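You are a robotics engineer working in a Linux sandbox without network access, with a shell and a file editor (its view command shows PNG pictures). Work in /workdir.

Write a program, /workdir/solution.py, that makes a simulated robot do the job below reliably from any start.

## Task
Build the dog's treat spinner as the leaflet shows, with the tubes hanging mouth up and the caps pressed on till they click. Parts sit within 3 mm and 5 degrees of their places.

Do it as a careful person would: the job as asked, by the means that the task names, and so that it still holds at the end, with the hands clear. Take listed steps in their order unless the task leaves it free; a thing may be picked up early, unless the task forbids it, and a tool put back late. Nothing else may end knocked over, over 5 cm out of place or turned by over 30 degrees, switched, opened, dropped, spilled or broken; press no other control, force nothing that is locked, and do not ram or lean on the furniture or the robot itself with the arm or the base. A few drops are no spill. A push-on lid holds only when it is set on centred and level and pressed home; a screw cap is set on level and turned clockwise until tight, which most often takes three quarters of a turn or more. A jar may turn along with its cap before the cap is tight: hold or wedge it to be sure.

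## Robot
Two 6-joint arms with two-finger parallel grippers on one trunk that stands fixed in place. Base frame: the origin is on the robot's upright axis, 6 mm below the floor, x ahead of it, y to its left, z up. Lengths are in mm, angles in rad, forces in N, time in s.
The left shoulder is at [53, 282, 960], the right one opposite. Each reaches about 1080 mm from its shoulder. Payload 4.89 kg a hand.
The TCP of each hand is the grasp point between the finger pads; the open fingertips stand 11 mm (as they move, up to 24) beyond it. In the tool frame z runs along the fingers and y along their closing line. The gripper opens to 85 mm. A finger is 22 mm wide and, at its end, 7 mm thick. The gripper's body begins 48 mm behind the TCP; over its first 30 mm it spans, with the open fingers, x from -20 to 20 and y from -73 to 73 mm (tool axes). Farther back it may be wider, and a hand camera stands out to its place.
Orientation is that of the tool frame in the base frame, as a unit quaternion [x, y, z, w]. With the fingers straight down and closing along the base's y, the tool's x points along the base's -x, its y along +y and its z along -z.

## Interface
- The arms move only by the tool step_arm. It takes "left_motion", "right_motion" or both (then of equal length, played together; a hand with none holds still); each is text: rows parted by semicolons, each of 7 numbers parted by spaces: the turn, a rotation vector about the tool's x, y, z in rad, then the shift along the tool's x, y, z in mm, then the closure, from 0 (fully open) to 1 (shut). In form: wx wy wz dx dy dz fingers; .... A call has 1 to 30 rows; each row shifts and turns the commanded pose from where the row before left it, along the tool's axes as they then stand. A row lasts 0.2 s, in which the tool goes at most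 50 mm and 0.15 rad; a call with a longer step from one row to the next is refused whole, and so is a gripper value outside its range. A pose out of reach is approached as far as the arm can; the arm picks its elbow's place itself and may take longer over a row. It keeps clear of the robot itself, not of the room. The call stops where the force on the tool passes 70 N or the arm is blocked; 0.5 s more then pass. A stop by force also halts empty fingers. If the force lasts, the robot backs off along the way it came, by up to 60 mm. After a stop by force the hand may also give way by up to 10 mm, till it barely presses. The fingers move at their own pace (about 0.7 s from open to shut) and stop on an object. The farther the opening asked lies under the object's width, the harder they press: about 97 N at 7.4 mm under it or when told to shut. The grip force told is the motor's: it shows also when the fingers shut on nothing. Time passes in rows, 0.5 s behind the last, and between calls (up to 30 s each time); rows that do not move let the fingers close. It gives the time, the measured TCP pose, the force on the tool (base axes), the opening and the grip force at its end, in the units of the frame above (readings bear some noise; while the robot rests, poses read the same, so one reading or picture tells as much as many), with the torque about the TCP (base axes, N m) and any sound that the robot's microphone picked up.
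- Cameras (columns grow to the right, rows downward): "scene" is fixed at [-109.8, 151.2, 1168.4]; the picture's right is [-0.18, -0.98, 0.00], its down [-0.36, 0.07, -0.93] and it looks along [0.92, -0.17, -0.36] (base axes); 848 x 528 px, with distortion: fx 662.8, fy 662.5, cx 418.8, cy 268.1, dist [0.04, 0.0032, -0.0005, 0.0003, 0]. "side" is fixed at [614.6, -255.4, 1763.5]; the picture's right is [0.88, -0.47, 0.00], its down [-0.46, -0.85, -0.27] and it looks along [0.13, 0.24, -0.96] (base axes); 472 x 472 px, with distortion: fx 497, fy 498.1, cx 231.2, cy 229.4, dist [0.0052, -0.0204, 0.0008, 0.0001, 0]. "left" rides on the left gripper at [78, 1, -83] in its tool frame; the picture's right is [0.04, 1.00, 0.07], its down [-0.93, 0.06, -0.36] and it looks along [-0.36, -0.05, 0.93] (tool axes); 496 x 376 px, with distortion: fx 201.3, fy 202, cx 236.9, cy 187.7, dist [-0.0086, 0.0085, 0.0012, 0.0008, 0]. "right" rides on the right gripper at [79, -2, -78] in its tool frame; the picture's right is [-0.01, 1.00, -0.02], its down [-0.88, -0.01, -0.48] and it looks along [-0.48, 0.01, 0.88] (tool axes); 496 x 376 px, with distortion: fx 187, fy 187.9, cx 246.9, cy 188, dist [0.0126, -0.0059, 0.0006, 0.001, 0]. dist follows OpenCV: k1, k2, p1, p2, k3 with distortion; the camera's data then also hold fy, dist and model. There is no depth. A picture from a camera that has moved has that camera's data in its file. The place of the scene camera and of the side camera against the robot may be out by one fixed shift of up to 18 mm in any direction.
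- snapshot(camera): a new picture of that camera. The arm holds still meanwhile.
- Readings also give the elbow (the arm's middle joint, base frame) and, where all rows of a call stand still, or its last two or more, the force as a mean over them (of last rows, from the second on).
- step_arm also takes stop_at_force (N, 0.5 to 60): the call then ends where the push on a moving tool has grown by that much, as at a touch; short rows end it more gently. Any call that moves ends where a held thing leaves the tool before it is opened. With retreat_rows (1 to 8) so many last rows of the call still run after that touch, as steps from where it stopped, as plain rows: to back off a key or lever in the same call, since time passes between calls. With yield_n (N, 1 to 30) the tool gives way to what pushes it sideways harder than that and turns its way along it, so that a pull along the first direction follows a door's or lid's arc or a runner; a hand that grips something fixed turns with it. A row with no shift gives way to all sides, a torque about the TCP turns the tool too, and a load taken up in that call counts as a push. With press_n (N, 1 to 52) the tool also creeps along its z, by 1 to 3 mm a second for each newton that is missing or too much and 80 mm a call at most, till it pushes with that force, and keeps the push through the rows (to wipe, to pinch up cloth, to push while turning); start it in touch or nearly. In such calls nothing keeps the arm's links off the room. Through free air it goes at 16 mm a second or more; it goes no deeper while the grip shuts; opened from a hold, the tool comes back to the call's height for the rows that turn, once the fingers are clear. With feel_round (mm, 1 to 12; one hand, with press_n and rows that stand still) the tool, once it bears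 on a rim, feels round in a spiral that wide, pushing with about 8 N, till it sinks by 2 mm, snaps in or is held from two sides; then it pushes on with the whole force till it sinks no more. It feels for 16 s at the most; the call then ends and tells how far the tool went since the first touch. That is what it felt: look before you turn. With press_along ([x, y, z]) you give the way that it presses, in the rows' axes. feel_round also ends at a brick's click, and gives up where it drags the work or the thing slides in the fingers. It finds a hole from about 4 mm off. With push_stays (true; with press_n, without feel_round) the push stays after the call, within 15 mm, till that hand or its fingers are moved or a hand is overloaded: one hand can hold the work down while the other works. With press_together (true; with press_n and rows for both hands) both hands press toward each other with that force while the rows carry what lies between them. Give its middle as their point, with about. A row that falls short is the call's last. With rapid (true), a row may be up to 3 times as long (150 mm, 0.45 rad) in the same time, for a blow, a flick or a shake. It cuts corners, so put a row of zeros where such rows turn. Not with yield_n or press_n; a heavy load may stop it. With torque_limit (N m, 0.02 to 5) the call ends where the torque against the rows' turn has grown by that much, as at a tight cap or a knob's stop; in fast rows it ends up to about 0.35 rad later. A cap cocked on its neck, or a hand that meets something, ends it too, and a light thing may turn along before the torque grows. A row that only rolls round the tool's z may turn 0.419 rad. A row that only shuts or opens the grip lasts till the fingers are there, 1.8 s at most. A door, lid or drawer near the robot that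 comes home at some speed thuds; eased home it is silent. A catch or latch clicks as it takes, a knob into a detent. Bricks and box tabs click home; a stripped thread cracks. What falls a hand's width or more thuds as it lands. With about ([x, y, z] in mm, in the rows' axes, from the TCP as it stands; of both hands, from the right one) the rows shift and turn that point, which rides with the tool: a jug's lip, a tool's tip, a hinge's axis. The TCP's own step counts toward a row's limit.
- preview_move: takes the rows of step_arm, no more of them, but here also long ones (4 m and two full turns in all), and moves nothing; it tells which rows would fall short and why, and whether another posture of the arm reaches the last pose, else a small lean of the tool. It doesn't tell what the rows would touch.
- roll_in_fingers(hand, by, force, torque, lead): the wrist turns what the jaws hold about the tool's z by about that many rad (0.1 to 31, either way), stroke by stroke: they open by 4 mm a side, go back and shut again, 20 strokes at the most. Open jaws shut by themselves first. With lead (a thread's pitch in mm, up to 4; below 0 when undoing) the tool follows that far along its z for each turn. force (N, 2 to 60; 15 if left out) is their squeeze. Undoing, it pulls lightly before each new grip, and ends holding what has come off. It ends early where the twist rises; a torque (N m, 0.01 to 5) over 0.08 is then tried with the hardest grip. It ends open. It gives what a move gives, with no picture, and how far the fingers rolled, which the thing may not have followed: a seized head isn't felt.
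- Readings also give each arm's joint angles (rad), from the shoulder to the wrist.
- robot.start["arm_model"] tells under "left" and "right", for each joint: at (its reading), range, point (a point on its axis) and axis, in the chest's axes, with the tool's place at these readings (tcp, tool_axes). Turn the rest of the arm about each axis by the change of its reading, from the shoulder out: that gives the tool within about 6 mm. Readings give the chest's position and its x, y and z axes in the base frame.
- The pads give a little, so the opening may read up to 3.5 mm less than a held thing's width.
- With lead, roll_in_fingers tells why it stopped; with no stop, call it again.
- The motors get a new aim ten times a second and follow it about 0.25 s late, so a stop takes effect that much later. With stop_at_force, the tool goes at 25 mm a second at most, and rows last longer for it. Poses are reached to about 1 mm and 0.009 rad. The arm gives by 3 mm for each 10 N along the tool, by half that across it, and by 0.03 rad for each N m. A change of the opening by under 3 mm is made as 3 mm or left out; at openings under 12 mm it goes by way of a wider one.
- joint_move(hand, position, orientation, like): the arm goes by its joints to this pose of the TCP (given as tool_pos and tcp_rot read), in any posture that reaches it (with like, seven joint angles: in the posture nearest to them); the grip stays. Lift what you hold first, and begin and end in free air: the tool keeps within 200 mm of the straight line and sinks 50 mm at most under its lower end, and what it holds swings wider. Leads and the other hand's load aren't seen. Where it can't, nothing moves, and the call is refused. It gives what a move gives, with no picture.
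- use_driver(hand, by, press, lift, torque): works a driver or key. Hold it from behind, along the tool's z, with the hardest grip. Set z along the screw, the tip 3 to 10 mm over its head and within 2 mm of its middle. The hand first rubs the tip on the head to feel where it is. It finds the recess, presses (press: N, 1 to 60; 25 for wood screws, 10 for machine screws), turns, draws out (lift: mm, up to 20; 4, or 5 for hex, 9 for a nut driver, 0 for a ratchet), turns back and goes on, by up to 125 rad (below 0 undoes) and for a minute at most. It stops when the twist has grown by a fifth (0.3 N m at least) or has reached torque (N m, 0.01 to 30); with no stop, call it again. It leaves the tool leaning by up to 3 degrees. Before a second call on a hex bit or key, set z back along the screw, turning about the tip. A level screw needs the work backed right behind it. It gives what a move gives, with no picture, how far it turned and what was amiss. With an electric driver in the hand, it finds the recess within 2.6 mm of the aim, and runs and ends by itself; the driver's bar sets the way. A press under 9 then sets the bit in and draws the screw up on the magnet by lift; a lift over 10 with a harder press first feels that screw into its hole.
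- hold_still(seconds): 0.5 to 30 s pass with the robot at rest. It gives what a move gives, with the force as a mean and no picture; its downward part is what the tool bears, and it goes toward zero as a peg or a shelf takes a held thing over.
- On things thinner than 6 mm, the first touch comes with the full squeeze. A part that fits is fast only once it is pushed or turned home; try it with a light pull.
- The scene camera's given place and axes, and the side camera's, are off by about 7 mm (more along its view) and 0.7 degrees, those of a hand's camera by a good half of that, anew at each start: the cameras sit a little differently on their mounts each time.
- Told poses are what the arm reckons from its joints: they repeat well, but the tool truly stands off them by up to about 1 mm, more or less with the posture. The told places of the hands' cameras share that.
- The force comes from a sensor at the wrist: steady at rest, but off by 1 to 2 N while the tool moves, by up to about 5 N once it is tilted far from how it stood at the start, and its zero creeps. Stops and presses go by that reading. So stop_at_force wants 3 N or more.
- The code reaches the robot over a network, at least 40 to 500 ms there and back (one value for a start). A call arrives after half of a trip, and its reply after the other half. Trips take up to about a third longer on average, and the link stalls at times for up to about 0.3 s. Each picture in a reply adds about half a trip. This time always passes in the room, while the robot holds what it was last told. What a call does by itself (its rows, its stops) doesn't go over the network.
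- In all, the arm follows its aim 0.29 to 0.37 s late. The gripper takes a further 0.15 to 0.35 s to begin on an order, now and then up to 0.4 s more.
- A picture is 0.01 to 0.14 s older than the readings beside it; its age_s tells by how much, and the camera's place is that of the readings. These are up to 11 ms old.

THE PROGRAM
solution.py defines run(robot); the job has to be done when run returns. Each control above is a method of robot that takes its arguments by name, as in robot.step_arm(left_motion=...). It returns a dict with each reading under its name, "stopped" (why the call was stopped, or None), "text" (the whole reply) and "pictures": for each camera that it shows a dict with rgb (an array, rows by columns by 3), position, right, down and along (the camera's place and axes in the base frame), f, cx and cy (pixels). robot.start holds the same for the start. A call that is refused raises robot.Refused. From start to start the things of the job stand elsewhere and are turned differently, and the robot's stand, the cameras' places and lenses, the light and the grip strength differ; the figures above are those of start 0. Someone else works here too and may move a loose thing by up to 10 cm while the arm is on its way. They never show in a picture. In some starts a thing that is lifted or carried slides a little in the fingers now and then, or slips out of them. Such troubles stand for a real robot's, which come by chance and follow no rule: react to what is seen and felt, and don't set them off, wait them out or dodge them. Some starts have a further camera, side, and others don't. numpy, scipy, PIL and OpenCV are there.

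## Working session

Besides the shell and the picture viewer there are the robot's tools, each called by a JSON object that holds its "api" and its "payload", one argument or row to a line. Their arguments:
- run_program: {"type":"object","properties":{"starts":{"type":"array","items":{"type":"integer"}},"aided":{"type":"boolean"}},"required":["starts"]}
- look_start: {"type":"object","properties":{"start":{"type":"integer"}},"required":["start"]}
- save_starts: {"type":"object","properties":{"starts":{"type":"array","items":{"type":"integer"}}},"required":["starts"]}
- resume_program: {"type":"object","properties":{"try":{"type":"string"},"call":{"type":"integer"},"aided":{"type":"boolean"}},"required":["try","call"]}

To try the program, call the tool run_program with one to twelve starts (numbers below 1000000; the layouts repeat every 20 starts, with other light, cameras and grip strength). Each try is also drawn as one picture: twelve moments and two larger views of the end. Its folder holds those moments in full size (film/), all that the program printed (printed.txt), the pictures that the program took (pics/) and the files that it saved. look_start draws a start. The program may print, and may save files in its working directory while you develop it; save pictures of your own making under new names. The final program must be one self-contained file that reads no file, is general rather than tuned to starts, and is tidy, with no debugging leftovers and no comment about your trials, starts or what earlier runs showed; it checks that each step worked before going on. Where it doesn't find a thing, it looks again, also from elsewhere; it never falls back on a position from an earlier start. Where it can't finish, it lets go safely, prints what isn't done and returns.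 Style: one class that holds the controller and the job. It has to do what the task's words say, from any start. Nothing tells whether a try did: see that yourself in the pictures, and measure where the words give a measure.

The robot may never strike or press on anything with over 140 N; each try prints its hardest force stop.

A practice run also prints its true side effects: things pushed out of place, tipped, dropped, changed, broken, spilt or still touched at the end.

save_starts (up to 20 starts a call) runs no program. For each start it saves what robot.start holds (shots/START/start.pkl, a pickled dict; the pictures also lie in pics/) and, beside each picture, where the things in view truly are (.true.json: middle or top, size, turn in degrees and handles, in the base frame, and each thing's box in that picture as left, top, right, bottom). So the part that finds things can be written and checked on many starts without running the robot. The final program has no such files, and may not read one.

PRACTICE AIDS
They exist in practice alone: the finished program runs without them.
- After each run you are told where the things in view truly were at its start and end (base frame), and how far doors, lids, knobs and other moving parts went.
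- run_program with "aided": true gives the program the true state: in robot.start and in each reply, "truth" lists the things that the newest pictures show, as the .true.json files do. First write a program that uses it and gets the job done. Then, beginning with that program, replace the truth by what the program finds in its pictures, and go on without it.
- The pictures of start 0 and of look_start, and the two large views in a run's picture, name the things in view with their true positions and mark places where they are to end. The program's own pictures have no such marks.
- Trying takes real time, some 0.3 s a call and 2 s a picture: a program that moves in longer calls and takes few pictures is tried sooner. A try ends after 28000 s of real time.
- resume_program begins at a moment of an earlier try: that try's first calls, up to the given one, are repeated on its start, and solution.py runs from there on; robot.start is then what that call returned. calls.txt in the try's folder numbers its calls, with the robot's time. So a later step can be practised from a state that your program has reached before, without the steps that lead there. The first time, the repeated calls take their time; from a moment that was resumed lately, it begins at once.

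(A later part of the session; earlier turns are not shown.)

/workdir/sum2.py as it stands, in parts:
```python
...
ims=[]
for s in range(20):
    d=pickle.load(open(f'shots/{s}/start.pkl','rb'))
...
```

```bash
cd /workdir; sed -e 's/for s in range(20)/for s in range(20,40)/' -e "s/^    print(s.*/    print(s,list(P),[(t['centre'],t['size'][0],t['yaw']) for t in b],set((t['name'],t['tilt']) for t in T.values() if t['name'] in('keeper cap','treat tube','forked post')))/" sum2.py | sed -n '1,/lay.png/p' > sum3.py; python3 sum3.py; python3 -c "
import cv2;im=cv2.imread('/tmp/lay.png');cv2.imwrite('/tmp/lay.png',cv2.resize(im,None,fx=.7,fy=.7,interpolation=cv2.INTER_AREA))"
```

```text
20 ['scene', 'right', 'left', 'side'] [([766.0, 63.0, 762.0], 293.0, -44.0)] {('keeper cap', 0), ('forked post', 90), ('treat tube', 0)}
21 ['scene', 'right', 'left', 'side'] [([721.0, 86.0, 756.0], 302.0, 12.0)] {('keeper cap', 0), ('forked post', 90), ('treat tube', 0)}
22 ['scene', 'right', 'left', 'side'] [([778.0, -110.0, 754.0], 328.0, -103.0)] {('keeper cap', 0), ('forked post', 90), ('treat tube', 0)}
23 ['scene', 'right', 'left', 'side'] [([921.0, 80.0, 752.0], 305.0, -97.0)] {('keeper cap', 0), ('forked post', 90), ('treat tube', 0)}
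24 ['scene', 'right', 'left', 'side'] [([833.0, 8.0, 755.0], 315.0, -77.0)] {('keeper cap', 0), ('forked post', 90), ('treat tube', 0)}
25 ['scene', 'right', 'left', 'side'] [([874.0, 89.0, 756.0], 299.0, -84.0)] {('keeper cap', 0), ('forked post', 90), ('treat tube', 0)}
26 ['scene', 'right', 'left', 'side'] [([755.0, -5.0, 747.0], 308.0, -89.0)] {('keeper cap', 0), ('forked post', 90), ('treat tube', 0)}
27 ['scene', 'right', 'left', 'side'] [([880.0, -119.0, 759.0], 308.0, -98.0)] {('keeper cap', 0), ('forked post', 90), ('treat tube', 0)}
28 ['scene', 'right', 'left', 'side'] [([739.0, 29.0, 757.0], 307.0, -89.0)] {('keeper cap', 0), ('forked post', 90), ('treat tube', 0)}
29 ['scene', 'right', 'left', 'side'] [([789.0, -109.0, 749.0], 316.0, -94.0)] {('keeper cap', 0), ('forked post', 90), ('treat tube', 0)}
30 ['scene', 'right', 'left', 'side'] [] set()
31 ['scene', 'right', 'left', 'side'] [([821.0, 3.0, 760.0], 333.0, -91.0)] {('keeper cap', 0), ('forked post', 90), ('treat tube', 0)}
32 ['scene', 'right', 'left', 'side'] [] set()
33 ['scene', 'right', 'left', 'side'] [([730.0, 106.0, 762.0], 319.0, 109.0)] {('keeper cap', 0), ('forked post', 90), ('treat tube', 0)}
34 ['scene', 'right', 'left', 'side'] [([913.0, 32.0, 754.0], 327.0, 94.0)] {('keeper cap', 0), ('forked post', 90), ('treat tube', 0)}
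35 ['scene', 'right', 'left', 'side'] [([705.0, -48.0, 764.0], 309.0, -104.0)] {('keeper cap', 0), ('forked post', 90), ('treat tube', 0)}
36 ['scene', 'right', 'left', 'side'] [([821.0, 30.0, 748.0], 292.0, -88.0)] {('keeper cap', 0), ('forked post', 90), ('treat tube', 0)}
37 ['scene', 'right', 'left', 'side'] [([748.0, 45.0, 760.0], 322.0, -83.0)] {('keeper cap', 0), ('forked post', 90), ('treat tube', 0)}
38 ['scene', 'right', 'left', 'side'] [([806.0, 3.0, 764.0], 323.0, -83.0)] {('keeper cap', 0), ('forked post', 90), ('treat tube', 0)}
39 ['scene', 'right', 'left', 'side'] [([807.0, -23.0, 747.0], 322.0, -75.0)] {('keeper cap', 0), ('forked post', 90), ('treat tube', 0)}
```

View /tmp/lay.png

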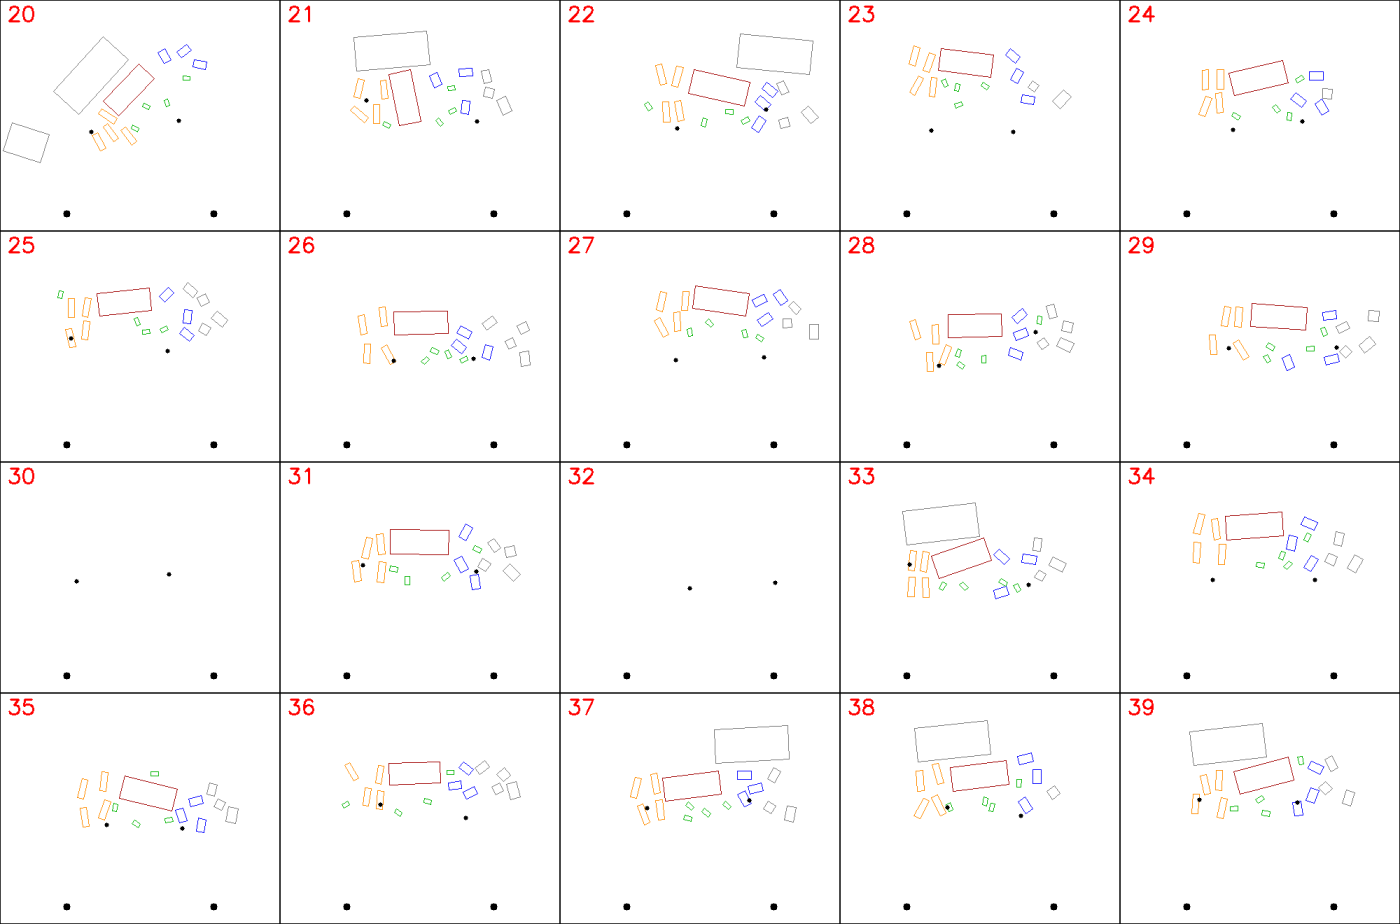

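```bash
cd /workdir; mkdir -p dev; cat > dev/lib0.py <<'E'
import numpy as np, pickle, time
from scipy.spatial.transform import Rotation as Ro
def Rz(a): return Ro.from_rotvec([0,0,a]).as_matrix()
def Rx(a): return Ro.from_rotvec([a,0,0]).as_matrix()
def Ry(a): return Ro.from_rotvec([0,a,0]).as_matrix()
DOWN=np.diag([-1.,1,-1]); D=np.pi/180
class Ex:
    def __init__(s,robot):
        s.r=robot; s.last=robot.start; s.pics=[]; s.g={h:(0. if robot.start[h+'_grip_width']>80 else 1.) for h in('left','right')}
        s.truth=robot.start.get('truth')
    def pose(s,h): return np.array(s.last[h+'_tool_pos']),Ro.from_quat(s.last[h+'_tcp_rot']).as_matrix()
    def take(s,r,h,tag=''):
        s.last=r
        print(tag,'t',r['t'],r[h+'_tool_pos'],r[h+'_tcp_rot'],'F',r[h+'_contact_force'],'T',r[h+'_ft_torque'],'w',r[h+'_grip_width'],r[h+'_grip_force'],r['stopped'],list(r['pictures']),[l for l in r['text'].split('\n') if 'sound' in l or 'click' in l or 'hear' in l])
        return r
    def move(s,h,p,R=None,g=None,v=45,tag='',still=0,**kw):
        p0,R0=s.pose(h); R=R0 if R is None else R; p=np.array(p,float)
        if g is not None: s.g[h]=g
        w=Ro.from_matrix(R0.T@R).as_rotvec()
        n=int(max(1,np.ceil(np.linalg.norm(p-p0)/v),np.ceil(np.linalg.norm(w)/.14)))
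        rows=[];Rc=R0
        for i in range(n):
            rows.append(list(w/n)+list(Rc.T@(p-p0)/n)+[s.g[h]]);Rc=Rc@Ro.from_rotvec(w/n).as_matrix()
        rows+=[[0]*6+[s.g[h]]]*still
        for i in range(0,len(rows),30):
            r=s.r.step_arm(**{h+'_motion':'; '.join(' '.join('%.5f'%x for x in q) for q in rows[i:i+30])},**kw)
        s.take(r,h,tag)
        p1,R1=s.pose(h);print('    err',np.round(p1-p,2),np.round(Ro.from_matrix(R.T@R1).as_rotvec(),4))
        return r
    def snap(s,c,tag=''):
        r=s.r.snapshot(camera=c); s.pics.append((tag,c,r)); return r
    def save(s): pickle.dump(s.pics,open('pics.pkl','wb'))
E
cat dev/lib0.py - > solution.py <<'E'
def run(robot):
    e=Ex(robot); T=e.truth
    print(type(T), [m for m in dir(robot) if not m.startswith('_')])
    if isinstance(T,dict): T=T['things']
    get=lambda n:[t for t in T if t['name']==n]
    b=get('spinner base')[0]; bc=np.array(b['centre']); z0=b['foot_top_z'][0]
    r=e.snap('left'); print(r['text']); print(list(r))
    r=e.move('left',[700,150,z0+200],Ry(-40*D)@DOWN); print(r['text']);print(list(r)); e.snap('left','leaf')
    e.move('left',[840,80,z0+170],Ry(-35*D)@DOWN@Rz(0)); e.snap('left','leaf')
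    e.move('left',[700,100,z0+250],DOWN)
    e.move('left',bc+[0,0,120],DOWN);e.snap('left','base')
    e.move('left',bc+[30,0,60],DOWN);e.snap('left','base')
    e.move('left',bc+[0,0,120],Rz(80*D)@DOWN);e.snap('left','base')
    e.move('left',bc+[0,0,120],Rz(-80*D)@DOWN);e.snap('left','base')
    p=get('forked post'); p=min(p,key=lambda t:t['centre'][0]); pc=np.array(p['centre'])
    R=Rz(p['yaw']*D)@DOWN
    e.move('left',pc+[0,0,120],R);e.snap('left','post')
    e.move('left',pc+[40,0,50],R);e.snap('left','post')
    for g in (.1,.2,.3,.4,.5,.6,.7,.8,.9,1,0.5):
        e.move('left',pc+[40,0,50],R,g=g,tag='g%.1f'%g,still=2)
        if g in(.5,1): e.snap('left','g')
    e.move('left',[600,300,z0+250],DOWN,g=0)
    t=min(get('treat tube'),key=lambda t:t['centre'][0]); tc=np.array(t['centre'])
    a=(t['yaw']+90)%180-90
    e.move('right',tc+[0,0,100],Rz(a*D)@DOWN);e.snap('right','tube')
    a2=(t['yaw'])%180-90
    e.move('right',tc+[0,0,70],Rz(a2*D)@DOWN);e.snap('right','tube')
    e.move('right',tc+[0,0,70]-Rz(a2*D)@[30,0,0],Rz(a2*D)@Ry(-35*D)@DOWN);e.snap('right','tube')
    e.move('right',tc+[0,0,150],DOWN)
    c=sorted(get('keeper cap'),key=lambda t:t['centre'][1])[0]; cc=np.array(c['centre']); a=(c['yaw']+90)%180-90
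    R=Rz(a*D)@DOWN
    e.move('right',cc+[0,0,150],R,g=.3);e.snap('right','cap')
    e.move('right',cc+[0,0,50],R);e.snap('right','cap')
    e.move('right',cc+[0,0,16],R);e.snap('right','cap')
    e.move('right',cc+[0,0,16],R,g=.6,still=3);e.snap('right','cap')
    e.move('right',cc+[0,0,200],R);e.snap('right','cap')
    e.move('right',[600,-40,z0+300],Rx(90*D)@DOWN);e.snap('right','cap')
    e.move('left',[600,60,z0+300],Rx(-90*D)@DOWN);e.snap('left','capunder')
    e.move('left',[640,20,z0+300],Rx(-90*D)@DOWN);e.snap('left','capunder');e.snap('scene');e.snap('side')
    e.save()
E
```

```text
(no output)
```

{"api": "run_program", "payload": {
  "starts": [18],
  "aided": true
}}

```text
start 18: the program ran to its end; ended at 87 s after 58 calls; force stops 0; side effects: ts cap3 is still touched; picture: runs/003_start18/film.png
truly, at the start (base frame, mm): spinner base middle [806.0, 3.0, 764.0], turned -83.0 degrees; forked post middle [639.0, 235.0, 756.0], turned 25.0 degrees; forked post middle [620.0, 333.0, 756.0], turned -28.0 degrees; forked post middle [818.0, 240.0, 756.0], turned 16.0 degrees; forked post middle [777.0, 342.0, 756.0], turned 4.0 degrees; treat tube middle [638.0, -259.0, 790.0], turned -146.0 degrees; treat tube middle [801.0, -327.0, 790.0], turned 0.0 degrees; treat tube middle [904.0, -260.0, 790.0], turned 105.0 degrees; keeper cap middle [628.0, 173.0, 756.0], turned -68.0 degrees; keeper cap middle [660.0, -30.0, 756.0], turned 77.0 degrees; keeper cap middle [626.0, -68.0, 756.0], turned 75.0 degrees; keeper cap middle [765.0, -223.0, 756.0], turned 88.0 degrees; paw balm tin middle [711.0, -419.0, 762.0], turned -143.0 degrees; leaflet middle [1003.0, 157.0, 880.0], turned -84.0 degrees; puppy chews box middle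 [739.0, -571.0, 764.0], turned -33.0 degrees; ear wipes box middle [913.0, -428.0, 783.0], turned -134.0 degrees
truly, at the end (base frame, mm): spinner base middle [775.0, 3.0, 764.0], turned -81.0 degrees; forked post middle [639.0, 235.0, 756.0], turned 25.0 degrees; forked post middle [620.0, 333.0, 756.0], turned -28.0 degrees; forked post middle [818.0, 240.0, 756.0], turned 16.0 degrees; forked post middle [777.0, 342.0, 756.0], turned 4.0 degrees; treat tube middle [638.0, -259.0, 790.0], turned -146.0 degrees; treat tube middle [801.0, -327.0, 790.0], turned 0.0 degrees; treat tube middle [904.0, -260.0, 790.0], turned 105.0 degrees; keeper cap middle [628.0, 173.0, 756.0], turned -68.0 degrees; keeper cap middle [660.0, -30.0, 756.0], turned 77.0 degrees; keeper cap middle [626.0, -68.0, 756.0], turned 75.0 degrees; keeper cap middle [600.0, -24.0, 1047.0], turned 0.0 degrees; leaflet middle [1003.0, 157.0, 880.0], turned -84.0 degrees
 None [] []
    err [0.2 0.7 0.2] [-0.0034 -0.0053 -0.006 ]
g0.5 t 48.5 [659.6, 332.2, 805.9] [0.244, 0.97, -0.003, -0.001] F [-0.2, 0.6, 0.6] T [-0.1, -0.02, 0.01] w 43.2 0.2 None [] []
    err [-0.4 -0.8 -0.1] [0.0063 0.0005 0.0042]
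 t 51.0 [600.2, 298.8, 996.1] [-0.002, 1.0, 0.002, 0.004] F [0.1, 0.0, -0.5] T [-0.01, 0.01, -0.01] w 85.2 0.1 None [] []
    err [ 0.2 -1.2 -0.9] [-0.004 -0.008 -0.004]
 t 53.0 [637.6, -258.9, 890.3] [-0.293, 0.956, 0.0, -0.001] F [-0.7, 0.1, 0.8] T [-0.02, -0.1, 0.0] w 85.2 0.0 None [] []
    err [-0.4  0.1  0.3] [-0.0006  0.0019 -0.0014]
 t 56.9 [638.0, -259.2, 859.6] [0.471, 0.882, 0.0, 0.0] F [0.0, -0.5, 0.5] T [0.06, -0.01, 0.01] w 85.2 0.1 None [] []
    err [ 0.  -0.2 -0.4] [0.     0.     0.0036]
 t 59.4 [621.3, -233.6, 860.6] [0.449, 0.841, -0.141, 0.267] F [-0.1, -0.7, -1.6] T [0.03, -0.1, -0.01] w 85.2 0.1 None [] []
    err [0.08 0.53 0.6 ] [-0.0007 -0.0026  0.0036]
 t 62.8 [637.5, -259.5, 939.8] [-0.003, 1.0, 0.003, 0.001] F [0.3, 0.2, -0.2] T [-0.04, 0.04, -0.01] w 85.2 0.0 None [] []
    err [-0.5 -0.5 -0.2] [-0.006 -0.002 -0.006]
 t 65.9 [765.8, -223.2, 905.7] [-0.693, 0.721, 0.0, -0.001] F [-0.3, -0.2, 0.6] T [0.01, -0.05, 0.0] w 59.2 0.1 None [] []
    err [ 0.8 -0.2 -0.3] [-0.0014  0.0014  0.0047]
 t 68.1 [763.8, -223.5, 805.3] [-0.696, 0.718, 0.001, -0.001] F [-0.3, 0.3, 0.7] T [-0.05, -0.04, 0.0] w 59.2 0.1 None [] []
    err [-1.2 -0.5 -0.7] [-0.0028  0.     -0.0038]
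 t 69.8 [765.3, -223.0, 772.2] [-0.696, 0.718, 0.001, -0.001] F [-0.3, 0.0, 0.0] T [-0.01, -0.04, 0.01] w 59.2 0.1 None [] []
    err [0.3 0.  0.2] [-0.0028  0.     -0.0038]
 t 72.1 [765.5, -223.2, 772.7] [-0.693, 0.721, 0.0, -0.001] F [0.0, -0.2, 0.4] T [0.02, -0.01, 0.01] w 44.8 19.7 None [] []
    err [ 0.5 -0.2  0.7] [-0.0014  0.0014  0.0047]
 t 74.7 [763.9, -222.4, 956.1] [-0.693, 0.721, -0.004, 0.002] F [0.0, 0.1, -0.5] T [-0.02, -0.02, 0.0] w 44.8 19.5 None [] []
    err [-1.1  0.6  0.1] [0.0085 0.0027 0.0047]
 t 79.2 [600.3, -40.9, 1046.9] [-0.002, 0.707, 0.708, -0.001] F [-0.7, -2.8, 0.4] T [-0.22, 0.05, -0.04] w 44.8 20.3 None [] []
    err [ 0.3 -0.9 -0.1] [-0.0014  0.0042 -0.0014]
 t 83.3 [601.3, 65.2, 1046.7] [-0.002, 0.719, -0.695, -0.001] F [-1.6, -0.9, 1.3] T [0.25, -0.05, 0.2] w 85.2 0.0 None [] []
    err [ 1.3  5.2 -0.3] [-0.0339 -0.0014 -0.0042]
 t 85.2 [616.7, 46.3, 1046.3] [0.003, 0.713, -0.701, -0.004] F [-2.2, -0.3, 1.2] T [0.24, -0.06, 0.32] w 85.2 0.1 None [] []
    err [-23.3  26.3  -0.7] [-0.017   0.0099 -0.0014]
```

```bash
cd /workdir/runs/003_start18; ls . pics | head -30; cut -c1-260 printed.txt | head -95; head -8 calls.txt | cut -c1-200
cd /workdir; cat > dev/sheet.py <<'E'
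import sys,cv2,numpy as np,pickle
def sheet(ims,out,cols=3,sc=1):
    h=max(i.shape[0] for i in ims);w=max(i.shape[1] for i in ims)
    ims=[cv2.copyMakeBorder(i,0,h-i.shape[0],0,w-i.shape[1],0) for i in ims]
    while len(ims)%cols: ims.append(np.zeros_like(ims[0]))
    im=np.vstack([np.hstack(ims[i:i+cols]) for i in range(0,len(ims),cols)])
    cv2.imwrite(out,cv2.resize(im,None,fx=sc,fy=sc,interpolation=cv2.INTER_CUBIC if sc>1 else cv2.INTER_AREA))
if __name__=='__main__':
    P=pickle.load(open(sys.argv[1],'rb'));ims=[]
    for i in eval(sys.argv[2]):
        t,c,r=P[i];im=r['pictures'][c]['rgb'][:,:,::-1].copy();cv2.putText(im,f'{i} {t}',(5,15),0,.5,(0,0,255),1);ims.append(im)
    sheet(ims,'/tmp/s.png',int(sys.argv[3]),float(sys.argv[4]))
E
python3 dev/sheet.py runs/003_start18/pics.pkl "[1,2,3,4,8,10,11,12,13,15,17,20]" 4 1
```

```text
.:
calls.txt
film
film.png
pics
pics.pkl
printed.txt
solution.py

pics:
000_left.json
000_left.png
000_right.json
000_right.png
000_scene.json
000_scene.png
000_side.json
000_side.png
001_left.json
001_left.png
003_left.json
003_left.png
006_left.json
006_left.png
010_left.json
010_left.png
012_left.json
012_left.png
015_left.json
015_left.png
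<class 'list'> ['Refused', 'start']
taken
['stopped', 'text', 'taken', 'truth', 'pictures']
 t 2.6 [700.0, 150.0, 947.3] [-0.001, 0.94, 0.003, 0.341] F [-1.4, 0.8, 0.8] T [-0.06, -0.09, -0.09] w 85.2 0.0 None [] []
    err [0.  0.  0.3] [-0.0063  0.0021  0.0002]
t: 2.6
left_tool_pos: [700.0, 150.0, 947.3]
left_tcp_rot: [-0.001, 0.94, 0.003, 0.341]
left_contact_force: [-1.4, 0.8, 0.8]
left_ft_torque: [-0.06, -0.09, -0.09]
left_grip_width: 85.2
left_grip_force: 0.0
left_joint angles: [0.267, 0.44, 0.0, 1.904, 3.021, 1.745, 0.208]
left_elbow: [233.1, 366.0, 1344.1]
right_tool_pos: [583.4, -326.2, 1055.6]
right_tcp_rot: [-0.001, 1.0, 0.0, 0.0]
right_contact_force: [-0.2, 0.2, 0.0]
right_ft_torque: [-0.03, -0.02, 0.0]
right_grip_width: 85.2
right_grip_force: 0.1
right_joint angles: [-0.077, 0.075, 0.0, 1.717, 1.794, 1.571, -0.079]
right_elbow: [92.9, -416.0, 1383.9]
left joints allow a turn about the tool's z of: [3.142, -2.793]
chest position: [0.1, 0.1, 960.0]
chest axes: [[1.0, 0.0, 0.0], [0.0, 1.0, -0.0001], [0.0, 0.0001, 1.0]]
['stopped', 'text', 't', 'left_tool_pos', 'left_tcp_rot', 'left_contact_force', 'left_ft_torque', 'left_grip_width', 'left_grip_force', 'left_joint angles', 'left_elbow', 'right_tool_pos', 'right_tcp_rot', 'right_contact_force', 'right_ft_torque', 'right_grip_
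 t 5.1 [840.1, 79.4, 918.1] [0.0, 0.953, -0.004, 0.303] F [-1.0, 0.4, -0.2] T [-0.03, -0.15, -0.04] w 85.2 0.0 None [] []
    err [ 0.1 -0.6  1.1] [ 0.0076 -0.0048 -0.0024]
 t 7.6 [699.2, 99.4, 997.1] [0.002, 1.0, 0.002, 0.001] F [-0.3, 0.4, -0.1] T [-0.07, -0.04, 0.0] w 85.2 0.0 None [] []
    err [-0.8 -0.6  0.1] [-0.004 -0.002  0.004]
 t 10.4 [806.7, 3.8, 883.7] [-0.003, 1.0, -0.001, -0.001] F [-0.4, -0.2, -0.2] T [0.03, -0.06, -0.01] w 85.2 0.0 None [] []
    err [ 0.7  0.8 -0.3] [ 0.002  0.002 -0.006]
 t 13.2 [836.1, 2.6, 824.8] [0.002, 1.0, -0.001, 0.0] F [-0.5, -0.7, 0.3] T [0.11, -0.05, 0.0] w 85.2 0.1 None [] []
    err [ 0.1 -0.4  0.8] [0.002 0.    0.004]
 t 16.9 [805.9, 2.2, 883.6] [-0.643, 0.765, 0.0, 0.001] F [-0.2, 0.1, 0.2] T [-0.01, -0.03, 0.0] w 85.2 0.1 None [] []
    err [-0.1 -0.8 -0.4] [ 0.0013 -0.0015 -0.0017]
 t 22.6 [805.8, 1.8, 883.7] [0.642, 0.767, -0.001, -0.001] F [0.4, 0.3, -0.3] T [-0.04, 0.06, 0.0] w 85.2 0.0 None [] []
    err [-0.2 -1.2 -0.3] [ 0.0028  0.0002 -0.0024]
 t 26.8 [621.2, 333.9, 875.7] [0.243, 0.97, 0.002, 0.001] F [0.0, -0.3, -0.1] T [0.05, 0.01, 0.0] w 85.2 0.0 None [] []
    err [ 1.2  0.9 -0.3] [-0.0044 -0.001   0.0022]
 t 29.5 [659.5, 333.2, 806.1] [0.243, 0.97, -0.002, 0.0] F [-0.3, 0.4, 0.8] T [-0.05, -0.02, 0.0] w 85.2 0.3 None [] []
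    err [-0.5  0.2  0.1] [ 0.0039 -0.001   0.0022]
g0.1 t 31.7 [659.4, 333.2, 806.1] [0.243, 0.97, -0.002, 0.0] F [-0.3, 0.2, 0.5] T [-0.03, -0.03, 0.0] w 76.5 0.0 None [] []
    err [-0.6  0.2  0.1] [ 0.0039 -0.001   0.0022]
g0.2 t 33.2 [660.7, 333.6, 805.9] [0.243, 0.97, 0.002, -0.003] F [-0.7, 0.1, 0.3] T [-0.01, -0.1, -0.01] w 68.4 0.0 None [] []
    err [ 0.7  0.6 -0.1] [-0.0024  0.0068  0.0022]
g0.3 t 34.8 [659.7, 332.3, 805.9] [0.238, 0.971, 0.001, 0.003] F [0.1, -0.2, -0.8] T [0.02, 0.02, 0.0] w 59.2 0.0 None [] []
    err [-0.3 -0.7 -0.1] [-0.0034 -0.0053 -0.008 ]
g0.4 t 36.4 [660.0, 333.4, 805.9] [0.243, 0.97, -0.002, 0.0] F [-0.5, -0.2, -0.1] T [0.04, -0.06, 0.0] w 51.1 0.0 None [] []
    err [ 0.   0.4 -0.1] [ 0.0039 -0.001   0.0022]
g0.5 t 37.9 [660.6, 332.4, 805.9] [0.243, 0.97, 0.002, -0.003] F [-0.2, -0.1, -0.5] T [0.01, -0.03, 0.01] w 42.4 0.0 None [] []
    err [ 0.6 -0.6 -0.1] [-0.0024  0.0068  0.0022]
g0.6 t 40.1 [660.1, 333.6, 806.0] [0.243, 0.97, -0.002, 0.0] F [0.0, 0.1, -0.5] T [-0.01, 0.0, 0.0] w 34.4 0.1 None [] []
    err [0.1 0.6 0. ] [ 0.0039 -0.001   0.0022]
g0.7 t 41.6 [659.3, 333.1, 806.0] [0.238, 0.971, 0.001, 0.003] F [0.2, -0.3, 0.0] T [0.06, 0.04, -0.01] w 25.2 0.2 None [] []
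    err [-0.7  0.1  0. ] [-0.0034 -0.0053 -0.008 ]
g0.8 t 43.2 [659.8, 331.8, 805.9] [0.244, 0.97, 0.002, -0.003] F [-0.2, -0.1, -0.1] T [0.01, -0.03, -0.01] w 17.6 0.1 None [] []
    err [-0.2 -1.2 -0.1] [-0.0024  0.0068  0.0042]
g0.9 t 44.8 [660.2, 333.7, 806.2] [0.244, 0.97, -0.002, 0.0] F [-0.5, -0.4, 0.0] T [0.05, -0.07, -0.01] w 8.8 0.1 None [] []
    err [0.2 0.7 0.2] [ 0.0039 -0.001   0.0042]
g1.0 t 46.3 [660.2, 333.7, 806.2] [0.239, 0.971, 0.001, 0.003] F [0.1, 0.0, 0.2] T [-0.01, 0.03, 0.0] w 0.0 16.2 None [] []
    err [0.2 0.7 0.2] [-0.0034 -0.0053 -0.006 ]
g0.5 t 48.5 [659.6, 332.2, 805.9] [0.244, 0.97, -0.003, -0.001] F [-0.2, 0.6, 0.6] T [-0.1, -0.02, 0.01] w 43.2 0.2 None [] []
    err [-0.4 -0.8 -0.1] [0.0063 0.0005 0.0042]
 t 51.0 [600.2, 298.8, 996.1] [-0.002, 1.0, 0.002, 0.004] F [0.1, 0.0, -0.5] T [-0.01, 0.01, -0.01] w 85.2 0.1 None [] []
    err [ 0.2 -1.2 -0.9] [-0.004 -0.008 -0.004]
 t 53.0 [637.6, -258.9, 890.3] [-0.293, 0.956, 0.0, -0.001] F [-0.7, 0.1, 0.8] T [-0.02, -0.1, 0.0] w 85.2 0.0 None [] []
    err [-0.4  0.1  0.3] [-0.0006  0.0019 -0.0014]
 t 56.9 [638.0, -259.2, 859.6] [0.471, 0.882, 0.0, 0.0] F [0.0, -0.5, 0.5] T [0.06, -0.01, 0.01] w 85.2 0.1 None [] []
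    err [ 0.  -0.2 -0.4] [0.     0.     0.0036]
 t 59.4 [621.3, -233.6, 860.6] [0.449, 0.841, -0.141, 0.267] F [-0.1, -0.7, -1.6] T [0.03, -0.1, -0.01] w 85.2 0.1 None [] []
    err [0.08 0.53 0.6 ] [-0.0007 -0.0026  0.0036]
 t 62.8 [637.5, -259.5, 939.8] [-0.003, 1.0, 0.003, 0.001] F [0.3, 0.2, -0.2] T [-0.04, 0.04, -0.01] w 85.2 0.0 None [] []
    err [-0.5 -0.5 -0.2] [-0.006 -0.002 -0.006]
 t 65.9 [765.8, -223.2, 905.7] [-0.693, 0.721, 0.0, -0.001] F [-0.3, -0.2, 0.6] T [0.01, -0.05, 0.0] w 59.2 0.1 None [] []
    err [ 0.8 -0.2 -0.3] [-0.0014  0.0014  0.0047]
 t 68.1 [763.8, -223.5, 805.3] [-0.696, 0.718, 0.001, -0.001] F [-0.3, 0.3, 0.7] T [-0.05, -0.04, 0.0] w 59.2 0.1 None [] []
    err [-1.2 -0.5 -0.7] [-0.0028  0.     -0.0038]
 t 69.8 [765.3, -223.0, 772.2] [-0.696, 0.718, 0.001, -0.001] F [-0.3, 0.0, 0.0] T [-0.01, -0.04, 0.01] w 59.2 0.1 None [] []
    err [0.3 0.  0.2] [-0.0028  0.     -0.0038]
 t 72.1 [765.5, -223.2, 772.7] [-0.693, 0.721, 0.0, -0.001] F [0.0, -0.2, 0.4] T [0.02, -0.01, 0.01] w 44.8 19.7 None [] []
    err [ 0.5 -0.2  0.7] [-0.0014  0.0014  0.0047]
 t 74.7 [763.9, -222.4, 956.1] [-0.693, 0.721, -0.004, 0.002] F [0.0, 0.1, -0.5] T [-0.02, -0.02, 0.0] w 44.8 19.5 None [] []
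    err [-1.1  0.6  0.1] [0.0085 0.0027 0.0047]
 t 79.2 [600.3, -40.9, 1046.9] [-0.002, 0.707, 0.708, -0.001] F [-0.7, -2.8, 0.4] T [-0.22, 0.05, -0.04] w 44.8 20.3 None [] []
    err [ 0.3 -0.9 -0.1] [-0.0014  0.0042 -0.0014]
 t 83.3 [601.3, 65.2, 1046.7] [-0.002, 0.719, -0.695, -0.001] F [-1.6, -0.9, 1.3] T [0.25, -0.05, 0.2] w 85.2 0.0 None [] []
    err [ 1.3  5.2 -0.3] [-0.0339 -0.0014 -0.0042]
 t 85.2 [616.7, 46.3, 1046.3] [0.003, 0.713, -0.701, -0.004] F [-2.2, -0.3, 1.2] T [0.24, -0.06, 0.32] w 85.2 0.1 None [] []
    err [-23.3  26.3  -0.7] [-0.017   0.0099 -0.0014]
1 0.2 s snapshot
2 2.6 s step_arm
3 3.0 s snapshot
4 5.1 s step_arm
5 5.5 s snapshot
6 7.6 s step_arm
7 10.4 s step_arm
8 10.8 s snapshot
```

View /tmp/s.png

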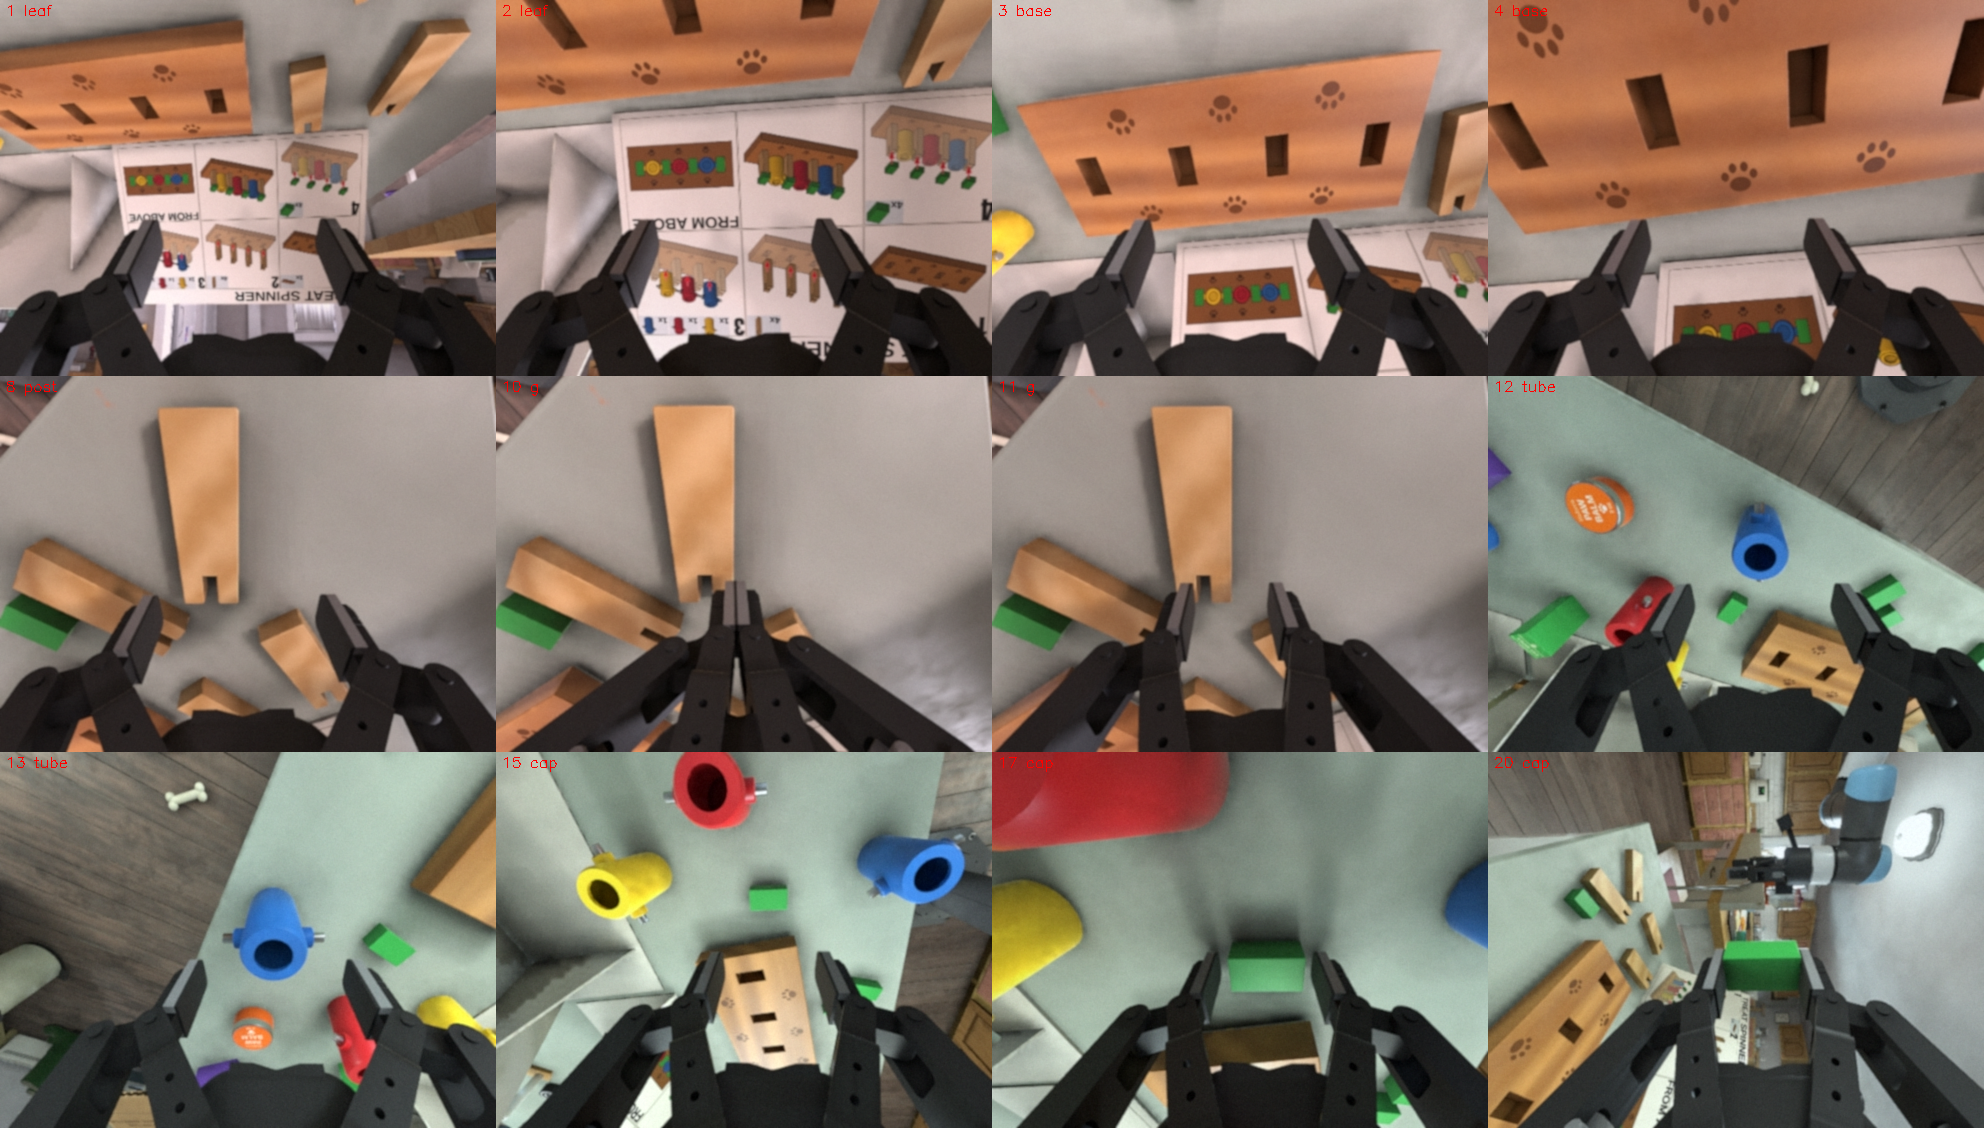

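```bash
cd /workdir; python3 - <<'E'
import pickle,cv2,sys,numpy as np
sys.path.insert(0,'dev');from sheet import sheet
P=pickle.load(open('runs/003_start18/pics.pkl','rb'))
g=lambda i:P[i][2]['pictures'][P[i][1]]['rgb'][:,:,::-1]
z=lambda im,s:cv2.resize(im,None,fx=s,fy=s,interpolation=cv2.INTER_CUBIC)
sheet([z(g(21),1.5),z(g(22),1.5),g(23),z(g(2)[110:340,110:400],2.5)],'/tmp/s.png',2)
print(P[22][2]['truth'])
from scipy.spatial.transform import Rotation as Ro
for h in('left','right'):
  A=[]
  for s in range(40):
    d=pickle.load(open(f'shots/{s}/start.pkl','rb'));p=d['pictures'][h]
    R=Ro.from_quat(d[h+'_tcp_rot']).as_matrix()
    A.append([*(R.T@(p['position']-d[h+'_tool_pos'])),*(R.T@p['along']),*(R.T@p['right']),p['f'],*d[h+'_tool_pos']])
  np.set_printoptions(precision=2,suppress=True,linewidth=200);print(np.min(A,0),np.max(A,0),sep='\n')
E
```

```text
[{'name': 'spinner base', 'centre': [775.0, 3.0, 764.0], 'size': [323.0, 136.0, 34.0], 'yaw': -81.0, 'tilt': 0, 'foot_top_z': [747.0, 781.0]}, {'name': 'forked post', 'centre': [639.0, 235.0, 756.0], 'size': [19.0, 38.0, 115.0], 'yaw': 25.0, 'tilt': 90, 'foot_top_z': [747.0, 766.0]}, {'name': 'forked post', 'centre': [620.0, 333.0, 756.0], 'size': [19.0, 38.0, 115.0], 'yaw': -28.0, 'tilt': 90, 'foot_top_z': [747.0, 766.0]}, {'name': 'forked post', 'centre': [818.0, 240.0, 756.0], 'size': [19.0, 38.0, 115.0], 'yaw': 16.0, 'tilt': 90, 'foot_top_z': [747.0, 766.0]}, {'name': 'forked post', 'centre': [777.0, 342.0, 756.0], 'size': [19.0, 38.0, 115.0], 'yaw': 4.0, 'tilt': 90, 'foot_top_z': [747.0, 766.0]}, {'name': 'treat tube', 'centre': [638.0, -259.0, 790.0], 'size': [80.0, 48.0, 86.0], 'yaw': -146.0, 'tilt': 0, 'foot_top_z': [747.0, 833.0]}, {'name': 'treat tube', 'centre': [801.0, -327.0, 790.0], 'size': [80.0,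 48.0, 86.0], 'yaw': 0.0, 'tilt': 0, 'foot_top_z': [747.0, 833.0]}, {'name': 'treat tube', 'centre': [904.0, -260.0, 790.0], 'size': [80.0, 48.0, 86.0], 'yaw': 105.0, 'tilt': 0, 'foot_top_z': [747.0, 833.0]}, {'name': 'keeper cap', 'centre': [628.0, 173.0, 756.0], 'size': [26.0, 45.0, 19.0], 'yaw': -68.0, 'tilt': 0, 'foot_top_z': [747.0, 766.0]}, {'name': 'keeper cap', 'centre': [660.0, -30.0, 756.0], 'size': [26.0, 45.0, 19.0], 'yaw': 77.0, 'tilt': 0, 'foot_top_z': [747.0, 766.0]}, {'name': 'keeper cap', 'centre': [626.0, -68.0, 756.0], 'size': [26.0, 45.0, 19.0], 'yaw': 75.0, 'tilt': 0, 'foot_top_z': [747.0, 766.0]}, {'name': 'keeper cap', 'centre': [600.0, -25.0, 1047.0], 'size': [26.0, 45.0, 19.0], 'yaw': 0.0, 'tilt': 90, 'foot_top_z': [1025.0, 1070.0]}, {'name': 'leaflet', 'centre': [1003.0, 157.0, 880.0], 'size': [420.0, 193.0, 265.0], 'yaw': -84.0, 'tilt': 0, 'foot_top_z': [747.0, 1012.0]}]
[ 74.6   -7.37 -84.87  -0.5   -0.07   0.86  -0.09   0.99  -0.1  179.6  510.    57.4  998.5 ]
[  86.57    4.8   -76.43   -0.35    0.07    0.93    0.11    1.      0.1   236.6   712.8   406.3  1089.  ]
[  76.9    -5.4   -85.7    -0.5    -0.07    0.87   -0.12    0.99   -0.09  181.7   463.   -439.8   985.4 ]
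[  87.79    6.54  -78.     -0.35    0.06    0.94    0.1     1.      0.1   241.7   703.4  -158.2  1096.1 ]
```

View /tmp/s.png

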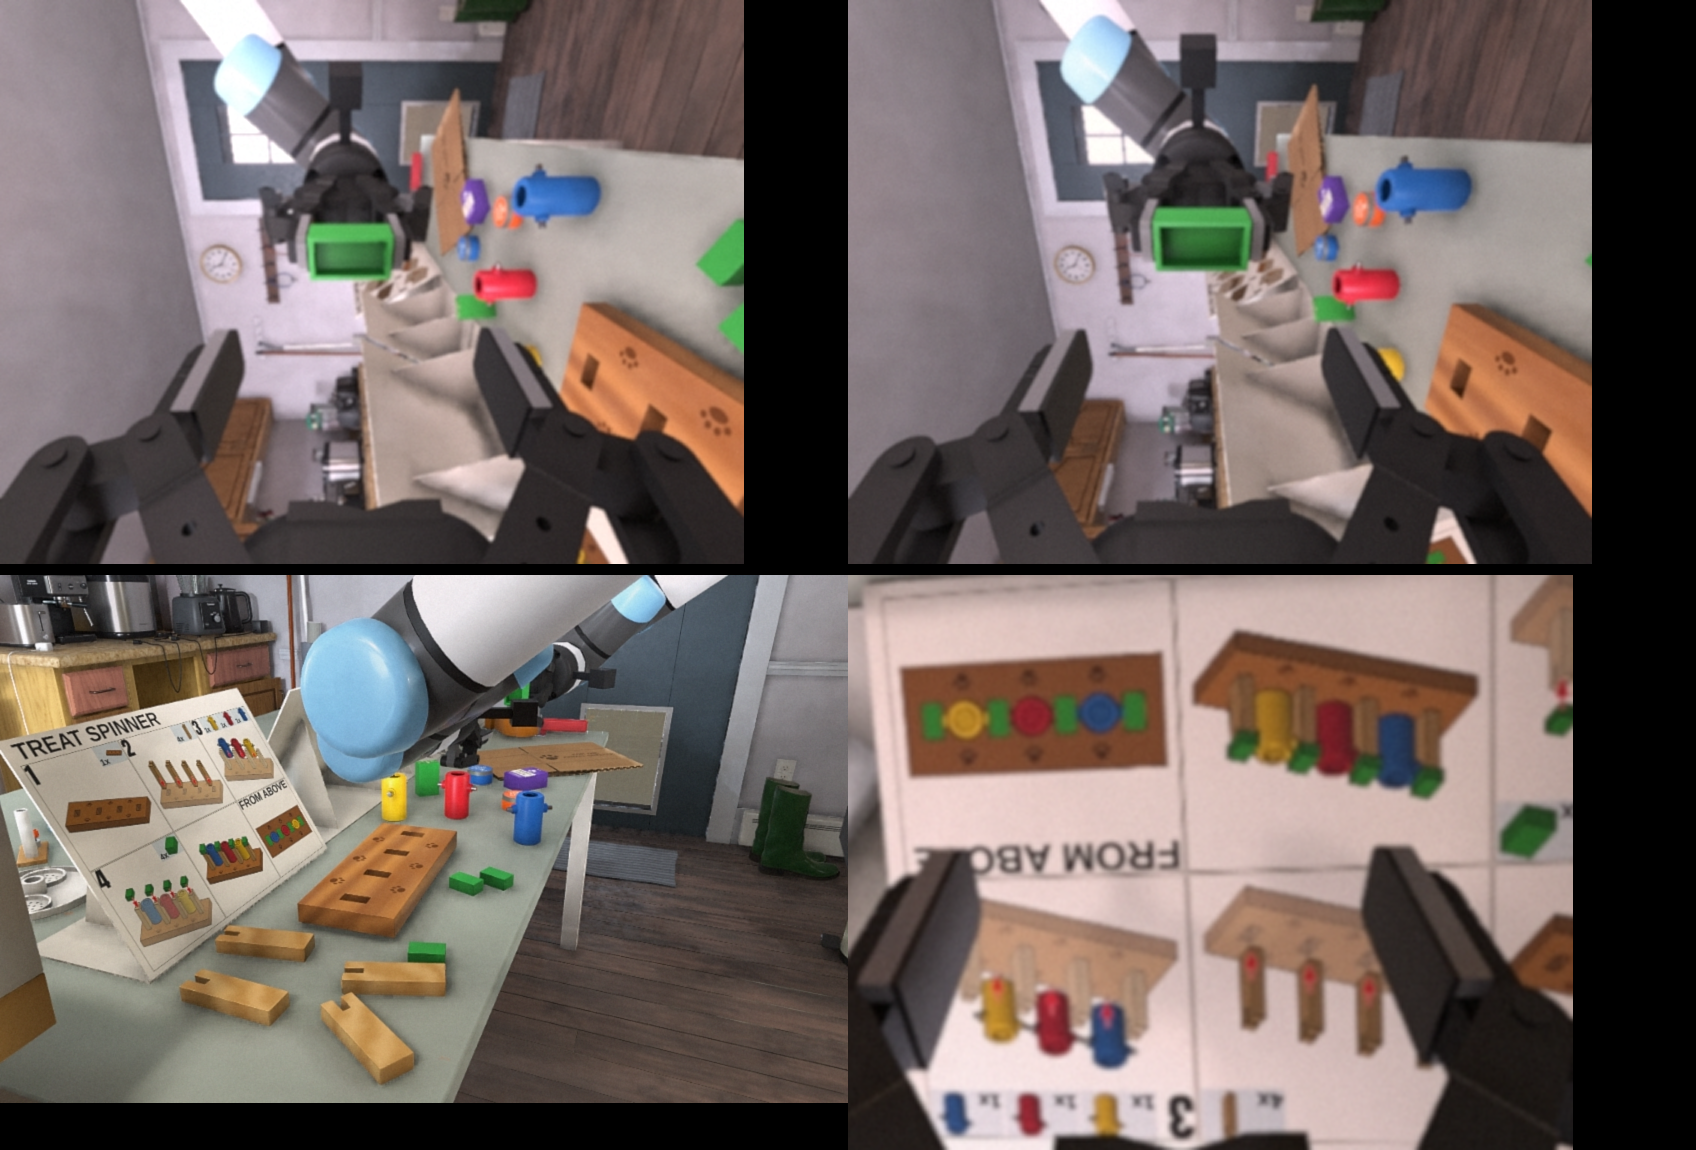

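```bash
cd /workdir; cat > dev/rect0.py <<'E'
import pickle,cv2,sys,numpy as np
sys.path.insert(0,'dev');from sheet import sheet
P=pickle.load(open('runs/003_start18/pics.pkl','rb'))
def proj(p,X):
    Y=(X-p['position'])@np.array([p['right'],p['down'],p['along']]).T
    x=Y[...,0]/Y[...,2];y=Y[...,1]/Y[...,2];k1,k2,p1,p2,k3=p['dist'];r=x*x+y*y;g=1+k1*r+k2*r*r
    return np.stack([(x*g+2*p1*x*y+p2*(r+2*x*x))*p['f']+p['cx'],(y*g+p1*(r+2*y*y)+2*p2*x*y)*p['fy']+p['cy']],-1)
def rect(i,c,yaw,w,h,k):
    p=P[i][2]['pictures'][P[i][1]];a=np.radians(yaw);u=np.array([np.cos(a),np.sin(a),0]);v=np.array([np.sin(a),-np.cos(a),0])
    gx,gy=np.meshgrid(np.arange(w*k)/k-w/2,np.arange(h*k)/k-h/2)
    m=proj(p,np.array(c)+gx[...,None]*u+gy[...,None]*v).astype(np.float32)
    im=cv2.remap(p['rgb'][:,:,::-1],m,None,cv2.INTER_CUBIC)
    for x in range(0,w,10):
        for y in range(0,h,10): cv2.circle(im,(x*k,y*k),1,(255,255,0),-1)
    return im
for i in range(9): print(i,[t['centre'] for t in P[i][2]['truth'] if t['name']=='spinner base'])
a=rect(3,[775,3,781],-81,360,160,4)
b=rect(8,[620,333,766],-28,140,60,6);c=rect(13,[638,-259,812],-146,100,60,6)
cv2.imwrite('/tmp/s.png',np.vstack([a,np.hstack([b,c])]))
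E
python3 dev/rect0.py
```

```text
0 [[806.0, 3.0, 764.0]]
1 [[806.0, 3.0, 764.0]]
2 [[806.0, 3.0, 764.0]]
3 [[806.0, 3.0, 764.0]]
4 [[775.0, 3.0, 764.0]]
5 [[775.0, 3.0, 764.0]]
6 [[775.0, 3.0, 764.0]]
7 [[775.0, 3.0, 764.0]]
8 [[775.0, 3.0, 764.0]]
```

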